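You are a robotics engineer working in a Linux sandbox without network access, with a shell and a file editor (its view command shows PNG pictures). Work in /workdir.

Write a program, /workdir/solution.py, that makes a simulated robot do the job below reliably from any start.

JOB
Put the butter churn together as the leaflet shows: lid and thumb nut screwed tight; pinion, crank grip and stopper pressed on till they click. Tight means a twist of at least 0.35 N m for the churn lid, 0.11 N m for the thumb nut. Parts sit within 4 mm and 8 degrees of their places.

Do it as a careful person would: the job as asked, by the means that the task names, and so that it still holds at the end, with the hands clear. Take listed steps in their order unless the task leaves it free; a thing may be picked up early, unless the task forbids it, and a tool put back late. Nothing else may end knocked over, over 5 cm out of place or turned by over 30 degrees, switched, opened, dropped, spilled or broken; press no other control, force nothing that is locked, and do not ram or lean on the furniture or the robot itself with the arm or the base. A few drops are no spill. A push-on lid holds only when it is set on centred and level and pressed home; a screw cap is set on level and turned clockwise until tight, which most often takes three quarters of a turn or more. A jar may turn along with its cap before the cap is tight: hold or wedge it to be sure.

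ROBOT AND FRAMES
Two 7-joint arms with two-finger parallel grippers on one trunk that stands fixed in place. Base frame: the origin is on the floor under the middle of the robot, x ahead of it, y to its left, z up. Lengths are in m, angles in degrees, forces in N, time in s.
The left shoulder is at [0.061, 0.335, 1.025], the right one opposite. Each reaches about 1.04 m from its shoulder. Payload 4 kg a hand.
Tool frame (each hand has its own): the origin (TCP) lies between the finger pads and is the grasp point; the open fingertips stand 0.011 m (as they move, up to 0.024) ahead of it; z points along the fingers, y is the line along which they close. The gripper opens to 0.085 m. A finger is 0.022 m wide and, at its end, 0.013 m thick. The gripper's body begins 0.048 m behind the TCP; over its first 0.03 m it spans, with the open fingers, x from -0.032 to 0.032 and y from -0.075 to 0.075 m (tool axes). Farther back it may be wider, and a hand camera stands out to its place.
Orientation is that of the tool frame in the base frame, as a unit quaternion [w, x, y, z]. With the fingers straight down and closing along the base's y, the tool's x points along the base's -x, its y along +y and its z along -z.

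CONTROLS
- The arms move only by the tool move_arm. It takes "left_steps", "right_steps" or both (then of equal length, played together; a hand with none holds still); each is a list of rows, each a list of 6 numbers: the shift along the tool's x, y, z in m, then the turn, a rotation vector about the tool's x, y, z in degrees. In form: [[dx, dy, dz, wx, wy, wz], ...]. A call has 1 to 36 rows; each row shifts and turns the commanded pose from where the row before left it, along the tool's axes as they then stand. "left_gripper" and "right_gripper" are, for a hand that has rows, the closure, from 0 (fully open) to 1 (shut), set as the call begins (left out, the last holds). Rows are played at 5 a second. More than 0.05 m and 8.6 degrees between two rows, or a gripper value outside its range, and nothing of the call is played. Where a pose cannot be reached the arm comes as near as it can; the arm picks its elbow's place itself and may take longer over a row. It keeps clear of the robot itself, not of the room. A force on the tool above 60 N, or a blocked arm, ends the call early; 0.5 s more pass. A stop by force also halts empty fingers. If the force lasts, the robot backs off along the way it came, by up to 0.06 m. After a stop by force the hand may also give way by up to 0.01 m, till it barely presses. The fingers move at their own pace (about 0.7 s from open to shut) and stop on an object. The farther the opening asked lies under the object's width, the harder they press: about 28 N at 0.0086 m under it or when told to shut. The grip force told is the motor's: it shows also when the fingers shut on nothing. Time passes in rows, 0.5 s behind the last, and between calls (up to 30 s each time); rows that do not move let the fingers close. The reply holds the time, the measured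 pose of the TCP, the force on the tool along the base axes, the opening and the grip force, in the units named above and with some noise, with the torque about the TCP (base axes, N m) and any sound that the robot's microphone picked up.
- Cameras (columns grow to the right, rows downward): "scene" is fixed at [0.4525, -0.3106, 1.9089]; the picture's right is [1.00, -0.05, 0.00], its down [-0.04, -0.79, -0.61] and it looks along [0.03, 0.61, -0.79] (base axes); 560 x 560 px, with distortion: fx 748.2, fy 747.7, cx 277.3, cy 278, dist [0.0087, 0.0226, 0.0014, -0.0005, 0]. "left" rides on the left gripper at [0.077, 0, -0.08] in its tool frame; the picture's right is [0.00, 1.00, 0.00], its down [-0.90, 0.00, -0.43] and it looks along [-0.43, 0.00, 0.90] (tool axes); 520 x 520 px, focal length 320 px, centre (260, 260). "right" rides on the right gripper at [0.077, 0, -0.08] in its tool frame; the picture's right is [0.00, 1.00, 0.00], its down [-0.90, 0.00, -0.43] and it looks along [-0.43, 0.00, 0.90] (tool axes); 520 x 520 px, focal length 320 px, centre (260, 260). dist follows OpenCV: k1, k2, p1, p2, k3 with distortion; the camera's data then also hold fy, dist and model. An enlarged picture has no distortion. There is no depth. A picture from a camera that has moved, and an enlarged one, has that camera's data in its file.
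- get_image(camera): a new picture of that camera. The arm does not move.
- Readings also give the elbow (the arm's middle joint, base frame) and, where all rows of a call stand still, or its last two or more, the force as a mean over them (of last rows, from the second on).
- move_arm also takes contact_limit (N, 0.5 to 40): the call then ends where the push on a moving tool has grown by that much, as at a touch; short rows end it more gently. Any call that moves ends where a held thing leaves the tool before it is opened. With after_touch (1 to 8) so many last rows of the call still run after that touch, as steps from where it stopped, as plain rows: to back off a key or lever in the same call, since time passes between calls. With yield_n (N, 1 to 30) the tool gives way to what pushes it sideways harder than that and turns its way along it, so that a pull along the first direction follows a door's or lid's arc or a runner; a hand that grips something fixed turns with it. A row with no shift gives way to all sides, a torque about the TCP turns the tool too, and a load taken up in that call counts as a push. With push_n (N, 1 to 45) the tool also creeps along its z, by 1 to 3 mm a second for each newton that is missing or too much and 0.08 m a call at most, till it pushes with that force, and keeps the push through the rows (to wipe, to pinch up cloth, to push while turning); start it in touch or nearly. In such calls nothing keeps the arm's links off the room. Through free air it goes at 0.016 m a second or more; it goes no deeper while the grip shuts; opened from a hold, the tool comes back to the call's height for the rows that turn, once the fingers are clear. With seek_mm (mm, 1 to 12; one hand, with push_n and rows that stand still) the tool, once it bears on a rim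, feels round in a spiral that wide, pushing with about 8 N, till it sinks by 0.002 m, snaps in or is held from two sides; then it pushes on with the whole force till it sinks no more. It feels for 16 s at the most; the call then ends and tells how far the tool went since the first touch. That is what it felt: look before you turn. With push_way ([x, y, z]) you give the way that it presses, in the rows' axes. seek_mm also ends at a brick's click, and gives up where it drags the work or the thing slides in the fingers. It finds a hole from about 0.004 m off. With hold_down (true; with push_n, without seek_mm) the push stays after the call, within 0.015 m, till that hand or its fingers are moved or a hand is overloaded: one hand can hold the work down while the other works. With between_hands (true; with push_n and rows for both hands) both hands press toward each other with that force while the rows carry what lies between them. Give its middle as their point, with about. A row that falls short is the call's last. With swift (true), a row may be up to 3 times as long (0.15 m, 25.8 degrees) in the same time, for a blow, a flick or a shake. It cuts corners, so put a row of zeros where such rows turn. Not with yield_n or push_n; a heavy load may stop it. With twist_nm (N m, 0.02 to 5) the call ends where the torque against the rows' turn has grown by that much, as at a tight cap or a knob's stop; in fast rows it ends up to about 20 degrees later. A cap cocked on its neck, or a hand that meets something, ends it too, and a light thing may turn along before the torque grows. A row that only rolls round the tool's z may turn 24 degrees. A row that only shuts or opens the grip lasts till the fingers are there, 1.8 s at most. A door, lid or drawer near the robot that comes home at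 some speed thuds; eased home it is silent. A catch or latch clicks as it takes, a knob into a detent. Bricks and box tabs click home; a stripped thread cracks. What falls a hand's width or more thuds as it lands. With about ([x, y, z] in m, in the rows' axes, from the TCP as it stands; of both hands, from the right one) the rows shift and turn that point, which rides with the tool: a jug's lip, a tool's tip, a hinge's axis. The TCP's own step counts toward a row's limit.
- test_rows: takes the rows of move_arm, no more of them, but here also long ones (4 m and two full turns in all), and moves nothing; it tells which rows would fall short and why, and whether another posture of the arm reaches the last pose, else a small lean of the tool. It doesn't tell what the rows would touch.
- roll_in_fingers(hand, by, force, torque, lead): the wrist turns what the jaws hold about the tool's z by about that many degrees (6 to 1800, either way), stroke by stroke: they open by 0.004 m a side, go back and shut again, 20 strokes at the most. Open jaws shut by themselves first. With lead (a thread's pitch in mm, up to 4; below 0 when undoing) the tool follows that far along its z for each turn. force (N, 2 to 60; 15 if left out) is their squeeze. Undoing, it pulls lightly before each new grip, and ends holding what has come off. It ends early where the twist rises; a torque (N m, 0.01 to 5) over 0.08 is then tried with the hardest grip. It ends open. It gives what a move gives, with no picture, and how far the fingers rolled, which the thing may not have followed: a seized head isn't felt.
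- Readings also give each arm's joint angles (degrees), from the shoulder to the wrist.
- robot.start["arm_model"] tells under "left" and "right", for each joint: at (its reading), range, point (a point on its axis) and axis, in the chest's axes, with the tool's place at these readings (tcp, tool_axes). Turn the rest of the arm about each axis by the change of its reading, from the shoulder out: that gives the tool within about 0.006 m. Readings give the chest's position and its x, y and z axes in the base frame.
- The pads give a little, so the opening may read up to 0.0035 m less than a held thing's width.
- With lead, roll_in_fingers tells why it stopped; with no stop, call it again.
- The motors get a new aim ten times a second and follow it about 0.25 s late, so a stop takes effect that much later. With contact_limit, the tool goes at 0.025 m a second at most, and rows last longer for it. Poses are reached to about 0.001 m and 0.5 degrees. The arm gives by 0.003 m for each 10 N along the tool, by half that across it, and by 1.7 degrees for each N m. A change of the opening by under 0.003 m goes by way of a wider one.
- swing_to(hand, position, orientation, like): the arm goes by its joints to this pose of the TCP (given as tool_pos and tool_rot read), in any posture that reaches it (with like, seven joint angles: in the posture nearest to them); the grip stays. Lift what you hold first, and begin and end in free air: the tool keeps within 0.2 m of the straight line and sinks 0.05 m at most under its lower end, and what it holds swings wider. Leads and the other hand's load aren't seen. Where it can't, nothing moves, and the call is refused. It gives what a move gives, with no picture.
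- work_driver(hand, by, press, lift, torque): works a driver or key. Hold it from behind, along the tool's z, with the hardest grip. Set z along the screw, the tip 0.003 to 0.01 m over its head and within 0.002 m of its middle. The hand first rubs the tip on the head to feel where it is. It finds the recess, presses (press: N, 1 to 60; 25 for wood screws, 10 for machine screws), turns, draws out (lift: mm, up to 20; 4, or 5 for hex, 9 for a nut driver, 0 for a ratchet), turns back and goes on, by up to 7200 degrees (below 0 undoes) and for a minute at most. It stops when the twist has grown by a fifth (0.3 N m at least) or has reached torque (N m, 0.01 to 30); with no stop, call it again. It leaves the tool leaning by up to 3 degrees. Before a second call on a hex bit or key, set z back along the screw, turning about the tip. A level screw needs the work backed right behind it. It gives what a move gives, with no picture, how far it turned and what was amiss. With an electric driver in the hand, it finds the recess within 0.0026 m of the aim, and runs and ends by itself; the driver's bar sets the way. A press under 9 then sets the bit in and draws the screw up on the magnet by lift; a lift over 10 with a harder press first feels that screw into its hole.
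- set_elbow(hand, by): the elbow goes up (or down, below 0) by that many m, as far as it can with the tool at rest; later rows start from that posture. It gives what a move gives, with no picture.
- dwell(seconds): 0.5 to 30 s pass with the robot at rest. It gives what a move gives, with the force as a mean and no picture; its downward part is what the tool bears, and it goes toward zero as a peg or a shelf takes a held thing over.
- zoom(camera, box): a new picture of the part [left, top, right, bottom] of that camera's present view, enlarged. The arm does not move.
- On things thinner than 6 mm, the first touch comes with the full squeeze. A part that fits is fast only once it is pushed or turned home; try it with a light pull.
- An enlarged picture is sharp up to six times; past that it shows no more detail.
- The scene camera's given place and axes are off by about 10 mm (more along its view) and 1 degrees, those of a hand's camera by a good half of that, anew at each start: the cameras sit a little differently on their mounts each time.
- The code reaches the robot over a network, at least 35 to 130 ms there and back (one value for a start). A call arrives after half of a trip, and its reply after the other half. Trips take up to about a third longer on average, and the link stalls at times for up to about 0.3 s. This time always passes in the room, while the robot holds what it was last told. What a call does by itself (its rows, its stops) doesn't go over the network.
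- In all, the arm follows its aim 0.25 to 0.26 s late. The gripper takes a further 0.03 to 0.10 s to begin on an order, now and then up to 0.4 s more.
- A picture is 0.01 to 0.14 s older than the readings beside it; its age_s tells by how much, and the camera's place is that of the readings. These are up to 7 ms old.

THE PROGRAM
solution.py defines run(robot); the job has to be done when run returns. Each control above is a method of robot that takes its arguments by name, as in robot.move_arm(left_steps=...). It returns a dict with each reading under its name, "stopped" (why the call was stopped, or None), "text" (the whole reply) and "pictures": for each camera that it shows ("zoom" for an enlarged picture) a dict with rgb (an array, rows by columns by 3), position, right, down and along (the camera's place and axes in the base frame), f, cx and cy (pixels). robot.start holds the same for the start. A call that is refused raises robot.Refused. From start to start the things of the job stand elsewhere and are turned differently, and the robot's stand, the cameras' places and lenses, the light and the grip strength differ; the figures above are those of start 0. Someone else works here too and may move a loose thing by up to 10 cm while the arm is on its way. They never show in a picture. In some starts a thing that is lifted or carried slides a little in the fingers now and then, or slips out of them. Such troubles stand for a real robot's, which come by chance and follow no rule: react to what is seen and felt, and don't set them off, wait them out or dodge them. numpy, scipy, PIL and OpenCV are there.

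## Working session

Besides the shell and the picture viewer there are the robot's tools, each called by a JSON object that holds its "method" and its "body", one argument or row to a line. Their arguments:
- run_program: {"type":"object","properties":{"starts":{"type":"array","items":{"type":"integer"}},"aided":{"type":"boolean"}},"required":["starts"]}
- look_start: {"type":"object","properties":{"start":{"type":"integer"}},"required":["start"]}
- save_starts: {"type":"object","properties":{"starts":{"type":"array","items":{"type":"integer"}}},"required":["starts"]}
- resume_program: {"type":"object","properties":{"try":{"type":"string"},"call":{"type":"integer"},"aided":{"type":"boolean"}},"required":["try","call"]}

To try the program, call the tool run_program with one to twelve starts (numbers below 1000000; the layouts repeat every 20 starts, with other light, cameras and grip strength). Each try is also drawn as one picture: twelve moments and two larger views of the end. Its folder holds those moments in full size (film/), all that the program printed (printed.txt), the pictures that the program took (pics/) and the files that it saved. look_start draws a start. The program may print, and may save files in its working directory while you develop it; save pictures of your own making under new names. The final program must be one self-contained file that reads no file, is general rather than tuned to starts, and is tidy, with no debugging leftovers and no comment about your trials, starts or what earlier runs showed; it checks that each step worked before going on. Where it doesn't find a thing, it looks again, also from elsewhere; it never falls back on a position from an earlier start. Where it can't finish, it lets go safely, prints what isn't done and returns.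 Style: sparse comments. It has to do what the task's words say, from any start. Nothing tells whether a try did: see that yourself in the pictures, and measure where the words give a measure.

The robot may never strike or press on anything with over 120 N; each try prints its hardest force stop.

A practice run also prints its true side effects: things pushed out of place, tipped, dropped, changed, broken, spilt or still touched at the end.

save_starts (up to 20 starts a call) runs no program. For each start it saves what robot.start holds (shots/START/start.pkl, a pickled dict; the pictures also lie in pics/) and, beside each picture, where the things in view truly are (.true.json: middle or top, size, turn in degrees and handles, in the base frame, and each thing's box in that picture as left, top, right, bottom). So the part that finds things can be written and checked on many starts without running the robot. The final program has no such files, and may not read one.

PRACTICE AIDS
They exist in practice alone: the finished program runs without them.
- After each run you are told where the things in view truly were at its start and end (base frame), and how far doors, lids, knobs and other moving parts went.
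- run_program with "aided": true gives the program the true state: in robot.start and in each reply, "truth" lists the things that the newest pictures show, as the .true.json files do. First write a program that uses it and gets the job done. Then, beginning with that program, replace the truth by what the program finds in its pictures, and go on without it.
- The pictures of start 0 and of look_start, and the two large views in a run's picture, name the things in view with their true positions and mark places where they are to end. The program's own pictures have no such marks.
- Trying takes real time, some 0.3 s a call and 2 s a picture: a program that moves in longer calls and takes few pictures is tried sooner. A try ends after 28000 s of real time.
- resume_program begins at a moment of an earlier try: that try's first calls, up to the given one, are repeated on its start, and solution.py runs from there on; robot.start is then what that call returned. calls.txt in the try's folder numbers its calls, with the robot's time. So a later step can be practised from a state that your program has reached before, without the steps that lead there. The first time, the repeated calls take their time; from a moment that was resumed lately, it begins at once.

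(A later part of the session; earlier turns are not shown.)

```bash
cd /workdir && cat dev/a_geom.py dev/b2_parts.py dev/d_hand.py
```

```text
"""Puts the butter churn together with the left hand, in the leaflet's order."""
from functools import lru_cache

import cv2
import numpy as np
from scipy.optimize import least_squares
from scipy.spatial.transform import Rotation

MM = 0.001
UP = np.array([0.0, 0.0, 1.0])


# ---------------------------------------------------------------- geometry

def turn(axis, degrees):
    return Rotation.from_rotvec(np.asarray(axis, float) * degrees, degrees=True).as_matrix()


def spin(degrees):
    return turn(UP, degrees)


def wrap(angle, period=360.0):
    return (angle + period / 2) % period - period / 2


def unit(v):
    return v / np.linalg.norm(v, axis=-1, keepdims=True)


def bearing(v):
    return float(np.degrees(np.arctan2(v[1], v[0])))


def angle_between(a, b):
    return float(np.degrees(np.arccos(np.clip(unit(a) @ unit(b), -1, 1))))


def hinge_between(a, b):
    """The axis about which direction `a` turns toward `b`."""
    across = np.cross(a, b)
    return unit(across) if np.linalg.norm(across) > 1e-6 else np.array([1.0, 0, 0])


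class Pose:
    def __init__(self, p=(0, 0, 0), R=None):
        self.p = np.array(p, float)
        self.R = np.eye(3) if R is None else np.array(R, float)

    def __matmul__(self, other):
        return Pose(self.p + self.R @ other.p, self.R @ other.R)

    def __call__(self, points):
        return np.asarray(points) @ self.R.T + self.p

    def inv(self):
        return Pose(-self.R.T @ self.p, self.R.T)

    def shifted(self, d):
        return Pose(self.p + d, self.R)

    def raised(self, dz):
        return self.shifted(UP * dz)

    def at_height(self, z):
        return self.raised(z - self.p[2])

    def turned(self, R, pivot):
        return Pose(pivot + R @ (self.p - pivot), R @ self.R)

    @property
    def axis(self):
        return self.R[:, 2]

    @property
    def yaw(self):
        return bearing(self.R[:, 0])

    @property
    def tilt(self):
        return angle_between(self.axis, UP)


def small_move(v):
    return Pose(v[:3], Rotation.from_rotvec(v[3:]).as_matrix())


# ------------------------------------------------------------------- parts

SHAPES = {
    "jar": Shape([Lathe([(12.8, 5), (12.8, 30.4)], [(4.2, 5), (4.2, 26.1), (8.1, 30.4)]),
                  Lathe([(55.4, 72.4)], clear=True),
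                  Lathe([(44.8, 125)], [(40.8, 125)], clear=True),
                  Lathe([(55.5, 3), (55.5, 92)], clear=True, smooth=True),
                  *glass_tube(7.2, (-60, 27), (-91, 27), (-100, 38), (-100, 74), (-91, 85), (-60, 85))],
                 360, middle=(0, 0, 64)),
    "block": Shape([Lathe([(27.9, 0), (27.9, 7.6), (15.9, 7.6), (15.9, 28)], [(4.5, 8), (4.5, 28)])]),
    "dasher": Shape([Lathe([(2.6, 0), (3.9, 1.5), (3.9, 160.7), (2.7, 162)])] + [
        box(62, 5.8, z, z + 24, R=spin(a)) for z, a in ((26, 0), (26, 90), (58, 45), (58, 135))], 90),
    "lid": Shape([Lathe([(50.1, 0), (50.1, 17.6), (15, 17.6), (15, 32.7)],
                        [(47, 0), (46, 14), (8.1, 14), (8.1, 31.3), (9.4, 32.7)]),
                  Lathe([(12, 17.6), (12, 28.7)], [(7.4, 17.6), (7.4, 27.3), (8.7, 28.7)], at=(-33, 0, 0)),
                  Lathe([(10.9, 17.6), (10.9, 41.5), (4, 41.5), (4, 84), (3, 85)], at=(36.5, 0, 0)),
                  box(20, 21, 17.6, 32, at=(25, 0, 0))], 360),
    "bush": Shape([Lathe([(7.1, 0), (8.6, 1.5), (8.6, 12), (13.4, 12), (13.4, 20)], [(5.8, 0), (4.3, 1.5), (4.3, 20)])]),
    "pinion": Shape([Lathe([(9.35, 0), (9.35, 18.1), (8, 20)], [(5.7, 0), (4.1, 1.6), (4.1, 12)]),
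                     *cog(10, 9.35, 11.1, 0.7, 0.24, 0, 8.1, bore=6)], 36),
    "gear": Shape([Lathe([(11, 8), (11, 25)], [(4.3, 8), (4.3, 25)]),
                   *cog(26, 24.7, 26.9, 0.79, 0.24, 0, 8, bore=4.3)], 360 / 26),
    "crank": Shape([Lathe([(11, 0), (11, 12)], [(5.3, 0), (4.2, 1), (4.2, 12)]),
                    Lathe([(10.9, 0), (10.9, 12), (4, 12), (4, 30.4), (2.4, 32)], at=(60, 0, 0)),
                    box(44, 13.4, 0.4, 11.4, at=(30, 0, 0))], 360),
    "nut": Shape([Lathe([(8.9, 0), (8.9, 8.9)], [(5.5, 0), (4, 1.5), (4, 8.9)]),
                  *cog(12, 12.85, 13.8, 0.98, 0.22, 8.9, 22)], 30),
    "grip": Shape([Lathe([(9.5, 0), (9.5, 21.7), (13, 29.1), (13, 38.5), (7.9, 44)], [(5.5, 0), (4.1, 1.5), (4.1, 20)])]),
    "stopper": Shape([Lathe([(5.9, 0), (7.3, 1.5), (7.3, 10), (10.45, 10), (10.45, 26), (8.8, 28)])]),
}
SHAFT_END = Shape([Lathe([(3.9, 140), (3.9, 160.7)], smooth=True), Lathe([(3.9, 160.7), (2.7, 162)])])


class Part:
    """How a part is handled; lengths in mm, angles in degrees.

    hold:   the width between the pads, and the x and z of the fingertips on the upright part
    waist:  the same for the part that has fallen over, with the point that the pads are to cover
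    slack:  how far it may sit askew and off centre in the fingers and still be fitted
    rights: the tilt from which it settles upright
    rests:  its other ways to lie, as turns about its own z and then about y
    """

    def __init__(self, hold, waist, slack, rights, rests):
        self.width, self.tips = hold[0] * MM, np.array([hold[1], 0, hold[2]]) * MM
        self.waist_width, self.waist = waist[0] * MM, np.array([waist[1], 0, waist[2]]) * MM
        self.skew, self.offset, self.rights = slack[0], slack[1] * MM, rights
        self.rests = [turn((0, 1, 0), tilt) @ spin(roll) for roll, tilt in rests]
        self.lying = rests[0][1]


PARTS = {
    "dasher": Part((8, 0, 130), (8, 0, 130), (58, 99), -1, [(0, 102), (45, 78)]),
    "lid": Part((30, 0, 20.5), (30, 0, 29), (5, 3), 40, [(0, 99)]),
    "bush": Part((26.8, 0, 13), (26.8, 0, 16), (20, 6), 12, [(0, 90), (0, 65), (0, 180)]),
    "pinion": Part((18.7, 0, 9.5), (18.7, 0, 14.5), (20, 6), 20, [(0, 90), (18, 90), (0, 180)]),
    "gear": Part((22, 0, 11), (50, 0, 4), (20, 6), 56, [(0, 130), (0, 180)]),
    "crank": Part((14, 25, 2), (11, 30, 6), (10, 8), 44, [(90, 90), (-90, 90)]),
    "nut": Part((27.7, 0, 10), (27.7, 0, 15.5), (4, 1.8), 16, [(0, 90), (15, 90), (0, 180)]),
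    "grip": Part((26, 0, 24), (26, 0, 33), (35, 6), 8, [(0, 84), (0, 180)]),
    "stopper": Part((21, 0, 12), (21, 0, 18), (20, 6), 8, [(0, 90), (0, 180)]),
}
ORDER = tuple(PARTS)
PRESSED, SCREWED = ("pinion", "grip", "stopper"), ("lid", "nut")
BLOCK_FOOT, LID_TIGHT, NUT_PITCH, NUT_TRAVEL = 8 * MM, 113 * MM, 1.25, 6.5 * MM

# What each part goes on, where it comes to rest in that thing's frame and how far it slides on (mm).
SEATS = {"dasher": ("jar", (0, 0, 6.5), 24), "lid": ("jar", (0, 0, 118.5), 36), "bush": ("lid", (0, 0, 20.7), 35),
         "pinion": ("lid", (0, 0, 41), 15), "gear": ("lid", (36.5, 0, 41), 44), "crank": ("lid", (36.5, 0, 66), 19),
         "nut": ("lid", (36.5, 0, 85), 0), "grip": ("crank", (60, 0, 12), 20), "stopper": ("lid", (-33, 0, 18.7), 10)}

# The radius of each thing's patch in a picture (mm), and the least and most of its `colour_of`.
LOOKS = {"jar": (66, (-0.1, -0.06, -9, -9), (0.02, 0.06, 9, 9)),
         "dasher": (34, (0.1, 0.18, -9, -9), (0.26, 0.42, 9, 9)),
         "lid": (50, (-0.35, -0.9, -9, -9), (0.0, -0.25, 9, 9)),
         "bush": (17, (-0.05, -0.06, 0.05, -9), (0.06, 0.08, 9, 9)),
         "pinion": (15, (0.0, 0.05, -0.7, -9), (0.3, 1.0, 9, -0.3)),
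         "gear": (29, (0.3, 0.0, -9, -9), (9, 0.9, 9, 9)),
         "crank": (15, (-0.06, -0.06, -9, -9), (0.07, 0.09, 9, 9)),
         "nut": (17, (-0.04, -0.06, -9, -9), (0.1, 0.1, -0.4, 9)),
         "grip": (17, (0.2, 0.26, -9, -9), (0.36, 0.46, -0.5, 9)),
         "stopper": (15, (0.08, 0.58, -0.4, -0.15), (0.32, 9, 9, 9))}


# -------------------------------------------------------------------- hand

FINGERS_DOWN = np.diag([-1.0, 1.0, -1.0])
CAMERA = Pose((0.077, 0, -0.08), turn((0, 1, 0), -25.4) @ spin(90))
PICTURE = 520
FOCAL = 320.0
WIDEST = 0.085
SHOULDER = np.array([0.061, 0.335, 1.025])
UPPER_ARM, FOREARM, TOOL_LENGTH, REACH = 0.421, 0.314, 0.31, 0.727
STILL = [0.0] * 6


def pointing(yaw, lean=0.0):
    """Fingers down; `lean` tips them away from the camera's side."""
    return spin(yaw) @ FINGERS_DOWN @ turn((0, 1, 0), -lean)


def tip_reach(opening):
    """How far the fingertips stand ahead of the TCP."""
    return np.sqrt(0.057 ** 2 - (opening / 2 - 0.006) ** 2) - 0.033


def finger_shape(opening):
    half, tip = opening / 2 / MM, tip_reach(opening) / MM
    return Shape([box(64, 150, -100, -48)] + [
        box(length, thick, z0, z1, at=(0, side * (half + gap + thick / 2), 0))
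        for side in (-1, 1) for length, thick, gap, z0, z1 in ((23, 18, -0.5, tip - 39, tip + 0.5),
                                                               (40, 45, 1, -50, tip - 36))])


def hand_boxes(opening, load=None):
    """Opposite corners of boxes about the pads, the rest of the hand and the points `load`; tool frame."""
    half, tip = opening / 2, tip_reach(opening)
    boxes = [(-0.011, half, 0.011, half + 0.014, tip), (-0.011, -half - 0.014, 0.011, -half, tip),
             (-0.02, half, 0.02, half + 0.03, tip - 0.03), (-0.02, -half - 0.03, 0.02, -half, tip - 0.03),
             (-0.032, -0.075, 0.032, 0.075, -0.04), (-0.075, -0.025, 0.11, 0.025, -0.068),
             (-0.05, -0.05, 0.09, 0.05, -0.11)]
    boxes = [[(x0, y0, -0.4), (x1, y1, z1)] for x0, y0, x1, y1, z1 in boxes]
    if load is not None:
        boxes.append([load.min(0), load.max(0)])
    return np.array(boxes)


def lowest(tool, boxes):
    low, high = boxes[:, 0], boxes[:, 1]
    return tool.p[2] + np.minimum(low * tool.R[2], high * tool.R[2]).sum(axis=1).min()


def clearance(tool, boxes, points):
    low, high = boxes[:, 0], boxes[:, 1]
    P = tool.inv()(points)[:, None]
    out = np.maximum(low - P, P - high)
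    return float((np.linalg.norm(np.maximum(out, 0), axis=2) + np.minimum(out.max(axis=2), 0)).min(initial=1))


def backed(tool, rise):
    """The tool drawn back along its axis until it is that much higher."""
    return tool.shifted(tool.axis * max(rise, 0) / tool.axis[2])


def stretch(tool):
    """How far the wrist would be from the shoulder."""
    return float(np.linalg.norm(tool.p - TOOL_LENGTH * tool.axis - SHOULDER))


def wrist_bend(tool):
    """The angle between forearm and tool, with the elbow as high as it goes."""
    span = min(stretch(tool), UPPER_ARM + FOREARM)
    along = unit(tool.p - TOOL_LENGTH * tool.axis - SHOULDER)
    run = (span ** 2 + FOREARM ** 2 - UPPER_ARM ** 2) / (2 * span)
    drop = np.sqrt(max(FOREARM ** 2 - run ** 2, 0))
    return angle_between(run * along - drop * unit(UP - along * along[2]), tool.axis)


def reachable(tool, spare=0.0):
    return 0.27 < stretch(tool) < REACH - spare and wrist_bend(tool) < 112


def wrist_turn(tool):
    """The hand's yaw against the arm's own bearing; the wrist's range is about -340 to 0."""
    return wrap(bearing(-tool.R[:, 0]) - bearing(tool.p - SHOULDER) + 170) - 170


def workable(tool):
    """Whether the hand can come down to this pose and go back up."""
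    return -300 < wrist_turn(tool) < -12 and reachable(tool, 0.012) and reachable(backed(tool, 0.06), 0.012)


def blend(a, b, share):
    """A pose between two, turning the way that the wrist can."""
    swing = wrist_turn(b) + bearing(b.p - SHOULDER) - wrist_turn(a) - bearing(a.p - SHOULDER)
    rest = Rotation.from_matrix((spin(swing) @ a.R).T @ b.R).as_rotvec()
    return Pose(a.p + share * (b.p - a.p), spin(share * swing) @ a.R @ Rotation.from_rotvec(share * rest).as_matrix())


def within_reach(tool):
    """The nearest pose that the arm can take: less lean toward the shoulder, else nearer or farther."""
    for _ in range(60):
        if reachable(tool):
            break
        out = unit((tool.p - SHOULDER) * [1, 1, 0])
        if stretch(tool) < 0.3:
            tool = tool.shifted(0.005 * out)
        elif tool.axis @ out < -0.01:
            tool = tool.turned(turn(np.cross(out, UP), 1), tool.p)
        else:
            tool = tool.shifted(-0.005 * out)
    return tool


def way_out(tool, rise):
    """Poses that draw the tool back along its axis, as far as the arm lets it."""
    return [within_reach(backed(tool, r)) for r in np.linspace(0, rise, 2 + int(max(rise, 0) / 0.06))[1:]]


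class Trouble(Exception):
    """A step did not go as planned; it can be begun afresh."""


class Lost(Trouble):
    """What the hand held has left it."""


class GiveUp(Exception):
    """The job cannot be finished."""


class Hand:
    """One arm. Rows count from the commanded pose, so `aim` keeps an estimate of it."""

    def __init__(self, robot, side):
        self.robot, self.side = robot, side
        self.reply = robot.start
        self.aim = self.pose
        self.mount = Pose()
        self.heard = ""

    def read(self, name):
        return self.reply[f"{self.side}_{name}"]

    @property
    def pose(self):
        w, x, y, z = self.read("tool_rot")
        return Pose(self.read("tool_pos"), Rotation.from_quat([x, y, z, w]).as_matrix())

    @property
    def opening(self):
        return self.read("opening")

    def note(self, reply):
        self.reply = reply
        self.heard += " " + str(reply.get("heard", ""))
        return reply["stopped"]

    def send(self, rows, **options):
        stopped = self.note(self.robot.move_arm(**{f"{self.side}_steps": np.array(rows).tolist()}, **options))
        for row in rows:
            self.aim = self.aim @ small_move(np.concatenate([row[:3], np.radians(row[3:])]))
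        return stopped or ("out of reach" if "out of reach" in self.reply["text"] else None)

    def play(self, rows, opening=None, **options):
        """Returns why the rows ended early, if that is a stop which `options` ask for."""
        grip = {} if opening is None else {f"{self.side}_gripper": float(np.clip(1 - opening / WIDEST, 0, 1))}
        stopped = None
        for i in range(0, len(rows), 36):
            stopped = stopped or self.send(rows[i:i + 36], **grip, **options)
        if np.any(rows) or options:
            before = self.aim.p
            while not (stopped or options) and min(np.linalg.norm(self.pose.p - self.aim.p) - 2 * MM,
                                                   np.linalg.norm(self.pose.p - before) - 0.5 * MM) > 0:
                before = self.pose.p
                stopped = self.send([STILL] * 2)
            self.follow()
        if stopped:
            self.aim = self.pose
            if "left the tool" in stopped:
                raise Lost("it left the fingers")
            if stopped == "out of reach" or not {"contact_limit", "twist_nm", "seek_mm"} & set(options):
                raise Trouble(stopped)
        return stopped

    def follow(self):
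        off = self.aim.inv() @ self.pose
        error = np.concatenate([off.p, Rotation.from_matrix(off.R).as_rotvec()])
        large = np.abs(error) > np.repeat([2 * MM, np.radians(1.2)], 3)
        self.aim = self.aim @ small_move(error * np.where(large, 1, 0.25))

    def rows(self, path, speed=0.03, rate=8.2):
        """Rows through the poses of `path`, each at most `speed` m and `rate` degrees."""
        rows, here = [], self.aim
        for goal in path:
            swing = Rotation.from_matrix(here.R.T @ goal.R).as_rotvec(degrees=True)
            shift = goal.p - here.p
            n = int(max(np.linalg.norm(shift) / speed, np.linalg.norm(swing) / rate)) + 1
            R = here.R
            for _ in range(n):
                rows.append(np.concatenate([R.T @ shift, swing]) / n)
                R = R @ Rotation.from_rotvec(swing / n, degrees=True).as_matrix()
            here = goal
        return rows

    def go(self, *path, opening=None, speed=0.03, **options):
        rows = self.rows(path, speed)
        return self.play(rows[:-1] + [0.7 * rows[-1], 0.3 * rows[-1], STILL], opening, **options)

    def set_fingers(self, opening):
        self.play([STILL], opening)

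    def press(self, force, rows=(STILL,) * 5, **options):
        return self.play(list(rows), push_n=float(force), push_way=(self.aim.R.T @ -UP).tolist(), **options)

    def clockwise(self, angle, pivot, rate):
        """Rows that turn the tool about the upright through `pivot`."""
        turns = np.linspace(0, angle, int(np.ceil(angle / rate)) + 1)[1:]
        return self.rows([self.aim.turned(spin(-a), pivot) for a in turns])

    def lift_elbow(self):
        self.note(self.robot.set_elbow(hand=self.side, by=0.15))
        self.aim = self.pose

    def shows(self, point):
        x, y, z = (self.pose @ CAMERA).inv()(point)
        u, v = FOCAL * x / z, FOCAL * y / z
        return z > 0 and abs(u) < 215 and -215 < v < (170 if abs(u) < 1000 * self.opening - 20 else 25)

    def look(self, point=None, size=None):
        """A picture of `size` m about `point`, or of the camera's whole view."""
        box = (0, 0, PICTURE, PICTURE)
        if point is not None:
            x, y, z = (self.pose @ CAMERA @ self.mount).inv()(point)
            z = max(z, 0.01)
            half = int(np.clip(FOCAL * size / z / 2, 43, PICTURE / 2))
            u, v = np.clip(PICTURE / 2 + FOCAL * np.array([x, y]) / z, half, PICTURE - half).astype(int)
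            box = (u - half, v - half, u + half, v + half)
        reply = self.robot.zoom(camera=self.side, box=[int(b) for b in box])
        view = View(reply["pictures"]["zoom"], self.mount)
        view.tool = view.told @ CAMERA.inv()
        view.screen([(finger_shape(self.opening), view.tool)])
        return view
```

```bash
cd /workdir && cat dev/f_bench.py
```

```text
# --------------------------------------------------------------- the bench

GOOD, SURE, POOR = 0.42, 0.52, 0.35
LOOKOUTS = [Pose(p, pointing(yaw)) for p, yaw in (((0.40, 0.58, 1.08), 0), ((0.60, 0.36, 1.07), -20),
                                                  ((0.62, 0.40, 1.06), -135), ((0.44, 0.60, 1.08), -135))]
PARKED, CLEAR = Pose((0.28, -0.1, 1.15), pointing(0)), Pose((0.33, 0.42, 1.1), pointing(0))
CALIBRATION = [Pose(p, pointing(yaw, lean)) for p, yaw, lean in (
    ((0.42, 0.50, 1.00), -20, 15), ((0.42, 0.50, 0.98), -90, -22), ((0.42, 0.47, 1.00), -170, 0),
    ((0.52, 0.40, 0.98), -100, 0), ((0.38, 0.58, 1.06), -10, 0))]


def outline_of(points):
    return cv2.convexHull(np.float32(points)[:, :2].copy())


def depth_in(outline, point):
    return cv2.pointPolygonTest(outline, (float(point[0]), float(point[1])), True)


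def above(point, height, yaw=-20):
    """Fingers down, with the camera a little on the robot's side of `point`."""
    R = pointing(bearing(point - SHOULDER) + yaw)
    return within_reach(Pose((*point[:2], height), R).shifted(-0.02 * R[:, 0]))


class Bench:
    """Knows where things are, and moves the hand and what it holds among them."""

    def __init__(self, robot):
        self.robot = robot
        self.hand = Hand(robot, "left")
        self.table = 0.74
        self.at, self.last_seen, self.views = {}, {}, {}
        self.churn, self.fallen = ["jar"], set()
        self.first_places, self.mistaken, self.awkward, self.chosen = [], [], [], Pose()
        self.held, self.in_hand, self.grip_score, self.seated = None, None, 0.0, False

    def middle(self, name):
        return self.at[name](SHAPES[name].middle)

    def put(self, name, pose):
        """Note where a thing is; the churn moves as one, and the block with the dasher that stands in it."""
        if name in ("jar", "lid") and name in self.churn and name in self.at:
            move = pose @ self.at[name].inv()
            self.at.update({other: move @ self.at[other] for other in self.churn})
        if name == "dasher" and pose.tilt < 6:
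            self.at["block"] = Pose(pose.p).at_height(self.table)
        self.at[name] = pose

    def forget(self, name):
        self.last_seen[name] = self.middle(name)
        if name not in self.churn:
            del self.at[name]
            self.fallen.add(name)

    # ---- moving about

    def obstacles(self, *but):
        return np.vstack([np.zeros((1, 3))] + [pose(SHAPES[name].skin) for name, pose in self.at.items()
                                               if name not in but and name != self.held])

    def route(self, goal, opening):
        """Rise only as far as the things on the way ask: a load plumb, an empty hand along its axis."""
        here, points = self.hand.aim, self.obstacles()
        boxes = hand_boxes(max(opening or 0, self.hand.opening),
                           self.in_hand(SHAPES[self.held].skin) if self.held else None)
        floor = self.table + 0.012 + max([0.044] + [SHAPES[name].height for name in SHAPES if name not in self.at])
        points = points[points[:, 2] > floor - 0.02]

        def lifted(tool, z):
            return within_reach(tool.at_height(z) if self.held else backed(tool, z - tool.p[2]))

        def free_height(tool, keep):
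            z = tool.p[2] + max(floor - lowest(tool, boxes), 0 if keep else -1)
            while z < self.table + 0.45 and clearance(lifted(tool, z), boxes, points) < 0.02:
                z += 0.015
            return z

        def column(tool, z):
            return [lifted(tool, h) for h in np.arange(tool.p[2] + 0.05, z - 0.01, 0.05)]

        count = 2 + int(np.linalg.norm((goal.p - here.p)[:2]) / 0.03
                        + (abs(wrist_turn(goal) - wrist_turn(here)) + angle_between(goal.axis, here.axis)) / 15)
        steps = np.arange(count)
        tools = [blend(here, goal, k / (count - 1)) for k in steps]
        heights = np.array([free_height(tool, not self.held or k in (0, count - 1)) for k, tool in enumerate(tools)])
        heights = (heights - 0.045 * np.abs(steps[:, None] - steps)).max(axis=1)
        path = [lifted(tool, z) for tool, z in zip(tools, heights)]
        return column(here, heights[0]) + path[:1], path[1:] + column(goal, heights[-1])[::-1] + [goal]

    def travel(self, goal, opening=None):
        rise, onward = self.route(goal, opening)
        if rise[-1].p[2] < self.hand.aim.p[2] + 0.002:
            rise = []
        if opening and rise:
            self.hand.go(*rise)
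        self.hand.go(*([] if opening else rise), *onward, opening=opening)

    def merit(self, tool, opening, points):
        """How good a place this is for the hand: room about it, the camera on the robot's side, little lean."""
        turned, boxes = wrist_turn(tool), hand_boxes(opening)
        if not workable(tool):
            return -np.inf
        area = outline_of(self.first_places + [SHOULDER, PARKED.p])
        if depth_in(area, tool.p - TOOL_LENGTH * tool.axis) < min(depth_in(area, tool.p), 0) - 0.05:
            return -np.inf
        near = points[np.linalg.norm(points - tool.p, axis=1) < 0.35]
        room = min(0.012, *(clearance(pose, boxes, near[near[:, 2] > lowest(pose, boxes)])
                            for pose in [tool] + way_out(tool, self.table + 0.24 - tool.p[2]))) / MM
        failures = sum(np.linalg.norm(tool.p - other.p) < 0.015 and np.linalg.norm(tool.R - other.R) < 0.5
                       for other in self.awkward)
        return (room + 4 * min(room - 3, 0) - max(0, -70 - turned) / 25 - abs(turned + 40) / 200
                - (180 - tool.tilt) / 20 - 8 * failures)

    def choose(self, options, opening, points):
        """The best of the (cost, tool, ...) options for the hand."""
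        top, chosen = -np.inf, None
        for option in sorted(options, key=lambda option: option[0]):
            if 12 - option[0] < top:
                break
            value = self.merit(option[1], opening, points) - option[0]
            if value > top:
                top, chosen = value, option
        if chosen is None:
            raise GiveUp("the arm cannot get there")
        self.chosen = chosen[1]
        return chosen[1:]

    # ---- looking

    def things(self, view, but):
        return [(SHAPES[name], view.tool @ self.in_hand if name == self.held else pose)
                for name, pose in self.at.items() if name not in but]

    def picture_of(self, name, pose=None):
        pose = pose or self.at[name]
        view = self.hand.look(pose(SHAPES[name].middle), 2 * SHAPES[name].reach + 0.035)
        view.screen(view.screens + self.things(view, [name]))
        return view

    def sight(self, name):
        """Find a loose part afresh from close by."""
        view, shape, pose = self.picture_of(name), SHAPES[name], self.at[name]
        if pose(shape.skin)[:, 2].min() < self.table + 0.012:
            fit = identify(view, name, self.middle(name), self.table, name in self.fallen, ON_TABLE)
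        else:
            fit = locate(view, shape, [pose], 0.006, (2, 2, 2, 2, 2, 6), 10)
        if fit.score < GOOD:
            self.mistaken.append((name, self.middle(name)))
            self.forget(name)
            raise Trouble("it is not where it was")
        self.put(name, fit.pose)

    def scan(self, lookout, names):
        """Whatever may be one of `names` in the view from there, as (likeness, name, pose, view)."""
        self.travel(lookout, None if self.held else WIDEST)
        wide = self.hand.look()
        known = self.things(wide, names + self.churn * (names[0] in self.churn) + ["block"] * ("dasher" in names))
        for point, radius in blobs(wide, self.table, known):
            likely = [name for name in names if 0.4 < radius / (LOOKS[name][0] * MM) < 2]
            if not likely:
                continue
            view = self.hand.look(point, 0.1 + 3.5 * radius)
            view.screen(view.screens + known)
            for name in [name for name in likely if shows_hue(view, name)]:
                mounted = name == "lid" and name in self.churn
                fit = identify(view, name, view.on_plane(view.project(point), self.table + 0.1) if mounted else point,
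                               self.table + LID_TIGHT * mounted, name in self.fallen and not mounted,
                               ON_TABLE if self.first_places else ROUGHLY, 0.9 * radius)
                middle = fit.pose(SHAPES[name].middle)
                doubts = sum(other == name and np.linalg.norm(middle - p) < 0.01 for other, p in self.mistaken)
                yield likeness(view, name, fit) - 0.05 * doubts, name, fit.pose, view

    def search(self, *names):
        """Look for things from one place after another, until each is surely recognised."""
        lookouts, seen, found = LOOKOUTS, [], {}
        if names[0] in self.last_seen:
            point = self.last_seen[names[0]]
            lookouts = [above(point, self.table + 0.31)] + sorted(LOOKOUTS, key=lambda t: np.linalg.norm(t.p - point))
        for lookout in lookouts:
            unsure = [name for name in names if found.get(name, 0) < SURE]
            if not unsure:
                break
            seen += (entry for entry in self.scan(lookout, unsure) if entry[0] > POOR)
            found = {}
            for name in set(names) - set(self.churn):
                self.at.pop(name, None)
            for score, name, pose, view in sorted(seen, key=lambda entry: -entry[0]):
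                middle = pose(SHAPES[name].middle)
                if name not in found and all(np.linalg.norm(middle - self.middle(other)) > 0.015 for other in found):
                    found[name], self.views[name] = score, view
                    self.put(name, pose)
        return [name for name in names if name not in found]

    def survey(self):
        missing = self.search("jar", *ORDER)
        missing = missing and self.search(*missing)
        if "jar" in missing:
            raise GiveUp("the jar is nowhere to be seen")
        self.calibrate()
        self.first_places = [self.middle(name) for name in self.at]

    def calibrate(self):
        """Find out how the camera sits on the hand, from views of the small parts from several sides."""
        sights = []
        for tool in CALIBRATION:
            self.travel(tool)
            shown = [name for name in ("bush", "gear", "pinion", "nut", "stopper", "crank")
                     if name in self.at and self.hand.shows(self.at[name].p)]
            for name in shown[:3]:
                guess = resting(name, spin(self.at[name].yaw), self.middle(name), self.table)
                fit = locate(self.picture_of(name), SHAPES[name], [guess], 0.018, (3, 3, 3, 0, 0, 6), 8)
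                if fit.score > GOOD:
                    sights.append((name, fit))
        if len(sights) < 4:
            raise GiveUp("too little is in view to measure the camera")
        for _ in range(2):
            self.hand.mount, self.table, places = solve_mount(sights, self.hand.mount)
            sights = [(name, refine([fit.matches[0][0]], SHAPES[name], Pose((*places[name], self.table), fit.pose.R),
                                    (2, 2, 0.01, 0, 0, 0), widths=(0.8, 0.4, 0.3))) for name, fit in sights]
            sights = [(name, fit) for name, fit in sights if fit.matches]
        for name, view in self.views.items():
            view.pose = view.told @ self.hand.mount
            guess = resting(name, spin(self.at[name].yaw), self.middle(name), self.table)
            self.put(name, locate(view, SHAPES[name], [guess], 0.018, ON_TABLE).pose)

    def check_grip(self):
        """Measure how the held part sits in the fingers; it may have slid or swung between them."""
        name, shape = self.held, SHAPES[self.held]
        if self.hand.opening < 0.002:
            raise Lost("the fingers are empty")
        view = self.picture_of(name, self.load)
        axes, guess, spun = view.tool.R, view.tool @ self.in_hand, 4 if shape.period else 0
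        fit = refine([view], shape, guess, (1.5, 1, 1, 0.7, 2, spun), axes)
        for swing, enough in ((30, self.grip_score - 0.08), (96, GOOD)):
            if fit.score < enough:
                starts = [slide(view, shape, guess.turned(turn(axes[:, 1], a), view.tool.p).shifted(axes[:, 2] * d),
                                0.012, axes) for a in range(-swing, swing + 1, 6) for d in np.arange(-0.004, 0.02, 0.004)]
                starts.sort(key=lambda start: -start.score)
                fit = best([fit] + [refine([view], shape, start.pose, (4, 1, 4, 1, 5, spun), axes,
                                           (1.5, 1, 0.8, 0.4, 0.3)) for start in starts[:4]])
        self.grip_score = fit.score
        if fit.score > POOR:
            self.in_hand = view.tool.inv() @ fit.pose

    # ---- picking up and putting down

    @property
    def load(self):
        return self.hand.pose @ self.in_hand

    @property
    def skew(self):
        return angle_between(self.in_hand.axis, -UP)

    def tool_for(self, place):
        return place @ self.in_hand.inv()

    def well_held(self):
        part = PARTS[self.held]
        off = self.in_hand.inv()(UP * tip_reach(part.width)) - part.tips
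        centred = np.hypot(*off[:2]) < part.offset + 0.2 * MM * self.skew and -0.003 < off[2] < 0.007
        return self.skew < part.skew and (self.held == "dasher" or centred and self.grip_score > POOR)

    def upright_grasps(self, name):
        part, pose = PARTS[name], self.at[name]
        for yaw in (0, 180) if SHAPES[name].period == 360 else range(0, 360, 10):
            for lean in range(-32, 33, 8):
                R = pose.R @ pointing(yaw - pose.yaw * (SHAPES[name].period != 360), lean)
                tips = pose(part.tips + UP * 0.009 * abs(np.sin(np.radians(lean))))
                cost = abs(lean - 0.5) / 2 + 10 * (abs(lean) > part.skew)
                yield cost, Pose(tips - R[:, 2] * tip_reach(part.width), R)

    def fallen_grasps(self, name):
        """The hand leans as far toward the part's top as it can, so as to lean the other way in standing it up."""
        part, pose = PARTS[name], self.at[name]
        boxes, skin = hand_boxes(part.waist_width), pose(SHAPES[name].skin)
        for top in range(0, 360, 15) if pose.tilt > 170 else [bearing(pose.axis)]:
            for yaw in (90, 270) if name == "crank" else (0, 180):
                for lean in range(-24, 72, 4):
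                    R = turn(spin(top)[:, 1], lean) @ pointing(top + yaw)
                    tool = Pose(pose(part.waist) + R[:, 2] * (0.008 - tip_reach(part.waist_width)), R)
                    tool = tool.raised(max(self.table + 0.0015 - lowest(tool, boxes[:2]), 0))
                    if lowest(tool, boxes[2:]) > self.table + 0.003 and clearance(tool, boxes[4:], skin) > -0.001:
                        yield (72 - lean) / 2, tool

    def take_hold(self, name):
        hand, part = self.hand, PARTS[name]
        for _ in range(3):
            upright = self.at[name].tilt < 30
            grasps, width = (self.upright_grasps, part.width) if upright else (self.fallen_grasps, part.waist_width)
            grasp, = self.choose(grasps(name), width + 0.022, self.obstacles(name))
            self.travel(backed(grasp, 0.06 * -grasp.axis[2]), width + 0.022)
            self.sight(name)
            nearest = min((tool for _, tool in grasps(name)), key=lambda tool: np.linalg.norm(tool.R - grasp.R),
                          default=Pose())
            if ((self.at[name].tilt < 30) == upright and np.linalg.norm(nearest.p - grasp.p) < 0.012
                    and np.linalg.norm(nearest.R - grasp.R) < 0.3):
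                break
        else:
            raise Trouble("it does not stay in place")
        hand.go(backed(nearest, 0.04 * -grasp.axis[2]), contact_limit=6)
        if hand.go(nearest, speed=0.005, contact_limit=6):
            raise Trouble("the fingers met something")
        self.close_on(name, width)

    def close_on(self, name, width):
        self.hand.set_fingers(0)
        if abs(self.hand.opening - width) > 0.004:
            self.hand.set_fingers(max(width, self.hand.opening) + 0.02)
            raise Trouble("the fingers missed it")
        self.held, self.in_hand, self.grip_score = name, self.hand.pose.inv() @ self.at[name], SURE + 0.1

    def pick(self, name):
        self.take_hold(name)
        self.hand.go(self.hand.aim.raised(0.03), speed=0.015)
        self.check_grip()

    def release(self, spare=0.012):
        if self.hand.read("ft_force")[2] > 3:
            self.hand.press(1)
        self.at[self.held] = self.load
        self.held, self.seated = None, False
        self.hand.set_fingers(self.hand.opening + spare)

    def lose(self):
        if self.held:
            self.at[self.held] = self.load
            self.forget(self.held)
            self.held, self.seated = None, False

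    def lower(self, *places, force=6):
        """Carry the held part through `places` until it is stopped."""
        return self.hand.go(*(self.tool_for(place) for place in places), speed=0.005, contact_limit=force)

    def free_spots(self):
        """Clear spots between the places where things stood at first, the best first."""
        area, points, here = outline_of(self.first_places), self.obstacles(), self.load.p
        radius = np.hypot(*(SHAPES[self.held].skin - SHAPES[self.held].middle)[:, :2].T).max()
        radius = SHAPES[self.held].reach if self.held == "dasher" else radius
        tall = np.minimum(0.4 * (points[:, 2] - self.table), 0.05)

        def worth(spot):
            room = (np.linalg.norm(points[:, :2] - spot[:2], axis=1) - tall).min() - radius
            return (3 * min(room, 0.015) + min(room, 0.06) + 0.6 * min(depth_in(area, spot), 0.05)
                    - 2 * max(abs(np.linalg.norm((spot - SHOULDER)[:2]) - 0.5) - 0.12, 0)
                    - 0.04 * np.linalg.norm((spot - here)[:2]))

        low, high = np.min(self.first_places, axis=0), np.max(self.first_places, axis=0)
        grid = [np.array([x, y, 0]) for x in np.arange(low[0], high[0], 0.02) for y in np.arange(low[1], high[1], 0.02)]
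        spots = []
        for spot in sorted([s for s in grid + self.first_places if depth_in(area, s) > -MM], key=worth, reverse=True):
            if all(np.linalg.norm((spot - other)[:2]) > 0.06 for other in spots):
                spots.append(spot)
        return [(100 * (worth(spots[0]) - worth(spot)), spot) for spot in spots[:3]]

    def places_on_table(self):
        """Upright if the hand can lean that far, else lying so that it can lean far in the next grasp."""
        name, part, shape = self.held, PARTS[self.held], SHAPES[self.held]
        boxes, points = hand_boxes(self.hand.opening), self.obstacles()
        hinge = hinge_between(-self.in_hand.R[2], UP)
        tilts = [(tilt, tilt / 2) for tilt in range(0, part.rights + 1, 4)]
        if self.skew > 40:
            tilts += [(part.lying + more, 40 + more / 2) for more in (0, 6, 12, 18)] + [(180, 60)] * (self.skew > 130)
        if name == "dasher" and self.skew < part.skew:
            places = [self.at["block"] @ Pose(UP * BLOCK_FOOT, spin(yaw)) for yaw in range(0, 360, 15)]
            yield from ((0, self.tool_for(place), place) for place in places)
        for spot_cost, spot in self.free_spots():
            for top in range(0, 360, 15):
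                waist = np.append(spot[:2] + spin(top)[:2, 0] * (part.waist - shape.middle)[2], self.table + 0.025)
                regrasp = Pose(waist, turn(spin(top)[:, 1], 50) @ pointing(top))
                hindrance = np.clip(8 - self.merit(regrasp, part.waist_width + 0.022, points), 0, 40)
                for tilt, cost in tilts:
                    R = spin(top + 90 - bearing(hinge)) @ turn(hinge, tilt)
                    place = Pose((*(spot - R @ shape.middle)[:2], self.table - (shape.skin @ R[2]).min()), R)
                    drop = max(self.table + 0.002 - lowest(self.tool_for(place), boxes), 0)
                    if drop < 0.014:
                        cost += spot_cost + 1.5 * drop / MM + hindrance * (tilt > part.rights)
                        yield cost, self.tool_for(place.raised(drop)), place.raised(drop)

    def put_down(self):
        name = self.held
        tool, place = self.choose(self.places_on_table(), self.hand.opening + 0.02, self.obstacles())
        self.travel(tool.raised(0.04))
        self.lower(place.raised(-0.002), force=3)
        self.release(0.02)
        if place.tilt > 2 or self.grip_score < GOOD:
            self.fallen.add(name)
        upright = place.tilt < max(PARTS[name].rights, 0) + 1
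        R = turn(hinge_between(place.axis, UP), place.tilt) @ place.R if upright else place.R
        self.at[name] = resting(name, R, place(SHAPES[name].middle), self.table)
```

```bash
cd /workdir && cat dev/z_dev.py dev/mk.py dev/e0.py dev/lg.sh dev/sum.py; ls runs | tail -12; ls runs/025*0 | head -20
```

```text
# dev hooks
import sys, pickle, json, time, traceback, functools
np.set_printoptions(precision=4, suppress=True, linewidth=200)
NAMES={'stopper':'stopper','drive gear':'gear','pinion gear':'pinion','shaft bush':'bush','churn jar':'jar','churn crank':'crank','thumb nut':'nut','crank grip':'grip','churn lid':'lid','churn dasher':'dasher','dasher block':'block'}
LOG=open('log.txt','w'); DEPTH=[0]; SPY=[None]; SNAP=[]
def log(*a): print(' '*DEPTH[0]+' '.join(str(x) for x in a),file=LOG,flush=True)
def ps(p): return f'({p.p[0]*1e3:.1f},{p.p[1]*1e3:.1f},{p.p[2]*1e3:.1f} yaw {p.yaw:.1f} tilt {p.tilt:.1f})'
def fmt(v):
    if isinstance(v,Pose): return ps(v)
    if isinstance(v,Fit): return f'Fit{ps(v.pose)} s={v.score:.2f}'
    if isinstance(v,(float,np.floating)): return f'{v:.4f}'
    if isinstance(v,(tuple,list)): return '['+','.join(fmt(x) for x in v[:6])+']'
    if isinstance(v,(str,int,bool,np.bool_,type(None))) or isinstance(v,np.ndarray) and v.size<8: return str(v)
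    return type(v).__name__
def truepose(t):
    n=NAMES[t['name']]; R=spin(t['yaw']); p=np.array([*t['centre'][:2],t['foot_top_z'][0]])
    if n=='crank': p-=R[:,0]*.030
    if n=='jar': p+=R[:,0]*.0265
    return Pose(p,R)
class Spy:
    def __init__(s,r,n=0):
        s.r=r; s.start=r.start; s.last=r.start; s.Refused=r.Refused; s.n=n; s.truth={}; s.upd(r.start); SPY[0]=s
    def upd(s,r):
        for t in r.get('truth') or []: s.truth[t['name']]=t
    def __getattr__(s,k):
        def f(**a):
            s.n+=1
            r=s.last=getattr(s.r,k)(**a); s.upd(r)
            args={x:(len(y) if 'steps' in x else round(y,3) if isinstance(y,float) else y) for x,y in a.items() if x!='push_way'}
            if 'left_tool_pos' in r:
                w,x,y,z=r['left_tool_rot']; p=Pose(r['left_tool_pos'],Rotation.from_quat([x,y,z,w]).as_matrix()@FINGERS_DOWN)
                extra=[l for l in r['text'].split('\n') if not l.startswith(('t:','left_','right_','chest','left joints allow','right joints allow','stops so far','hardest'))]
                log(f"#{s.n} t{r['t']} {k}",str(args).replace("'",'').replace('left_',''),ps(p),'F',r['left_ft_force'],'Tz',r['left_wrist_torque'][2],'w',r['left_opening'],'q7',r['left_joint angles'][6],'el',np.round(r['left_elbow'],2).tolist(),*[e[:400] for e in extra])
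            return r
        return f
def trace(cls,*names):
    for n in names:
        def mk(f,n):
            @functools.wraps(f)
            def g(self,*a,**k):
                log('>',n,*[fmt(x) for x in a if not isinstance(x,View)]); DEPTH[0]+=1
                try: r=f(self,*a,**k)
                except Exception as e: DEPTH[0]-=1; log('!',n,repr(e)); raise
                DEPTH[0]-=1
                if r is not None: log('<',n,fmt(r),('in_hand '+ps(Pose(R=FINGERS_DOWN)@self.in_hand) if n=='check_grip' else ''))
                return r
            return g
        if hasattr(cls,n): setattr(cls,n,mk(getattr(cls,n),n))
_look=Hand.look
def look(self,*a,**k):
    v=_look(self,*a,**k); v.n=SPY[0].n; v.opening=self.opening; return v
Hand.look=look
_refine=refine
def refine(views,shape,pose,*a,**k):
    f=_refine(views,shape,pose,*a,**k)
    name=[n for n in SHAPES if SHAPES[n] is shape]
    for v in views:
        SNAP.append(dict(n=getattr(v,'n',0),name=name[0] if name else '?',guess=(pose.p,pose.R),pose=(f.pose.p,f.pose.R),cam=(v.pose.p,v.pose.R),score=f.score,opening=getattr(v,'opening',0),U=[m[0].project(f.pose(m[1])).astype('f2') for m in f.matches if m[0] is v]))
    return f
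def finish(): pickle.dump(SNAP,open('snap.pkl','wb'))
def tr(*names):
    for t in SPY[0].truth.values():
        if NAMES.get(t['name']) in names: log('TRUTH',t['name'],t['centre'],t['yaw'],'tilt',t.get('tilt'),t['foot_top_z'])
_locate=locate
def locate(view,shape,*a,**k):
    f=_locate(view,shape,*a,**k)
    if sys._getframe(1).f_code.co_name not in ('<genexpr>','calibrate'): log('locate',[n for n in SHAPES if SHAPES[n] is shape][0],fmt(f))
    return f
_scan=Bench.scan
def scan(self,*a):
    r=[e for e in _scan(self,*a) if e[0]>0.25]; log('scan',*[f'{n}:{s:.2f}@{p(SHAPES[n].middle)[0]*1e3:.0f},{p(SHAPES[n].middle)[1]*1e3:.0f},t{p.tilt:.0f}#{v.n}' for s,n,p,v in r if s>0.25]); return r
Bench.scan=scan
def after(name,g):
    f=getattr(Job,name)
    def h(self,*a,**k):
        try: return f(self,*a,**k)
        finally: g(self,*a)
    setattr(Job,name,h)
def report(job,*names):
    for n in names:
        if n in job.at: log('AT',n,ps(job.at[n]),'mid',job.middle(n))
        tr(n)
def cal(job):
    json.dump(dict(mount=[job.hand.mount.p.tolist(),job.hand.mount.R.tolist()]),open('state_cal.json','w')); log('table',job.table)
    T={NAMES[k]:truepose(t) for k,t in SPY[0].truth.items() if k in NAMES}
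    log('SURVEY',*[f'{n}:{np.linalg.norm(p.p-T[n].p)*1e3:.1f}'+(f'/{wrap(p.yaw-T[n].yaw):.0f}' if SHAPES[n].period==360 else '') for n,p in job.at.items() if n in T])
after('sight',report); after('search',lambda j,*n: len(n)==1 and report(j,*n)); after('calibrate',cal); after('fasten',lambda j,n: tr(n,'jar',*['crank']*(n in('nut','grip'))))
after('check_grip',lambda j: j.held and log('grip',j.held,f's={j.grip_score:.2f} skew {j.skew:.1f}',ps(Pose(R=FINGERS_DOWN)@j.in_hand),j.well_held()))
trace(Job,'pick','set_on','fasten','put_down','find','search','slide_on','shaft_tip','withdraw')
_advance=Job.advance
def advance(self,name):
    try: _advance(self,name)
    except Exception as e: EVENTS.append(f'{name}@{SPY[0].n}:{type(e).__name__[0]} {str(e)[:28]}'); raise
Job.advance=advance; EVENTS=[]
_run=run
def run(robot):
    robot=Spy(robot)
    try: _run(robot)
    except Exception: traceback.print_exc(); log(traceback.format_exc())
    finally: finish(); print(*EVENTS,sep='; '); log('EVENTS',*EVENTS); import resource; log('RES',resource.getrusage(0).ru_maxrss//1000,'MB',round(time.process_time()),'s')
#!/usr/bin/env python3
# mk.py main.py [state.json]  -> solution.py ; mk.py final
import sys,os
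os.chdir('/workdir/dev')
src=''.join(open(f).read() for f in ['a_geom.py','b_shapes.py','b2_parts.py','c_vision.py','c2_search.py','d_hand.py','f_bench.py','g_job.py'] if os.path.exists(f))
if sys.argv[1]!='final':
    src+=open('z_dev.py').read()
    if len(sys.argv)>2: src+='STATE=json.loads(%r)\n'%open(os.path.join('/workdir',sys.argv[2])).read(); import json; print('call',json.load(open(os.path.join('/workdir',sys.argv[2])))['n'])
    src+=open(sys.argv[1]).read()
open('/workdir/solution.py','w').write(src.rstrip()+'\n'); compile(src,'s','exec')
#!/bin/bash
# lg.sh RUN from-pattern nlines : compact log view
grep -m1 -A${3:-60} "$2" /workdir/runs/$1*/log.txt | sed 's/ el \[[^]]*\]//; s/move_arm //; s/ q7 [-0-9.]*//; s/the force on the tool changed by as much as was asked.*/TOUCH/; s/(left hand)//; s/steps: //; s/contact_limit/cl/' | grep -v "^ *[<>] \(sight\|check_grip\|release\) *\(True\|[a-z]* [0-9]*\|[a-z]*\|[0-9.]*\)\? *$" | cut -c1-${4:-230}
#!/usr/bin/env python3
import sys,glob,re
for d in sorted(glob.glob('/workdir/runs/'+sys.argv[1]+'*')):
    L=open(d+'/log.txt').read(); print(d.split('/')[-1],*re.findall(r'RES .*',L),'pops',L.count('heard: pop'),'seeks',L.count('seek_mm'),'thuds',L.count('thud'),'putdown',L.count('> put_down'),'skews',[x for x in re.findall(r'grip (\w+) s=(\S+) skew (\S+)',L) if float(x[2])>3 or float(x[1])<.5][:8])
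024_start10
024_start13
024_start17
024_start2
024_start4
024_start6
025_start0
025_start10
025_start13
025_start17
025_start4
025_start6
runs/025_start0:
calls.txt
film
film.png
log.txt
pics
printed.txt
snap.pkl
solution.py
state_cal.json

runs/025_start10:
calls.txt
film
film.png
log.txt
pics
printed.txt
snap.pkl
solution.py
```

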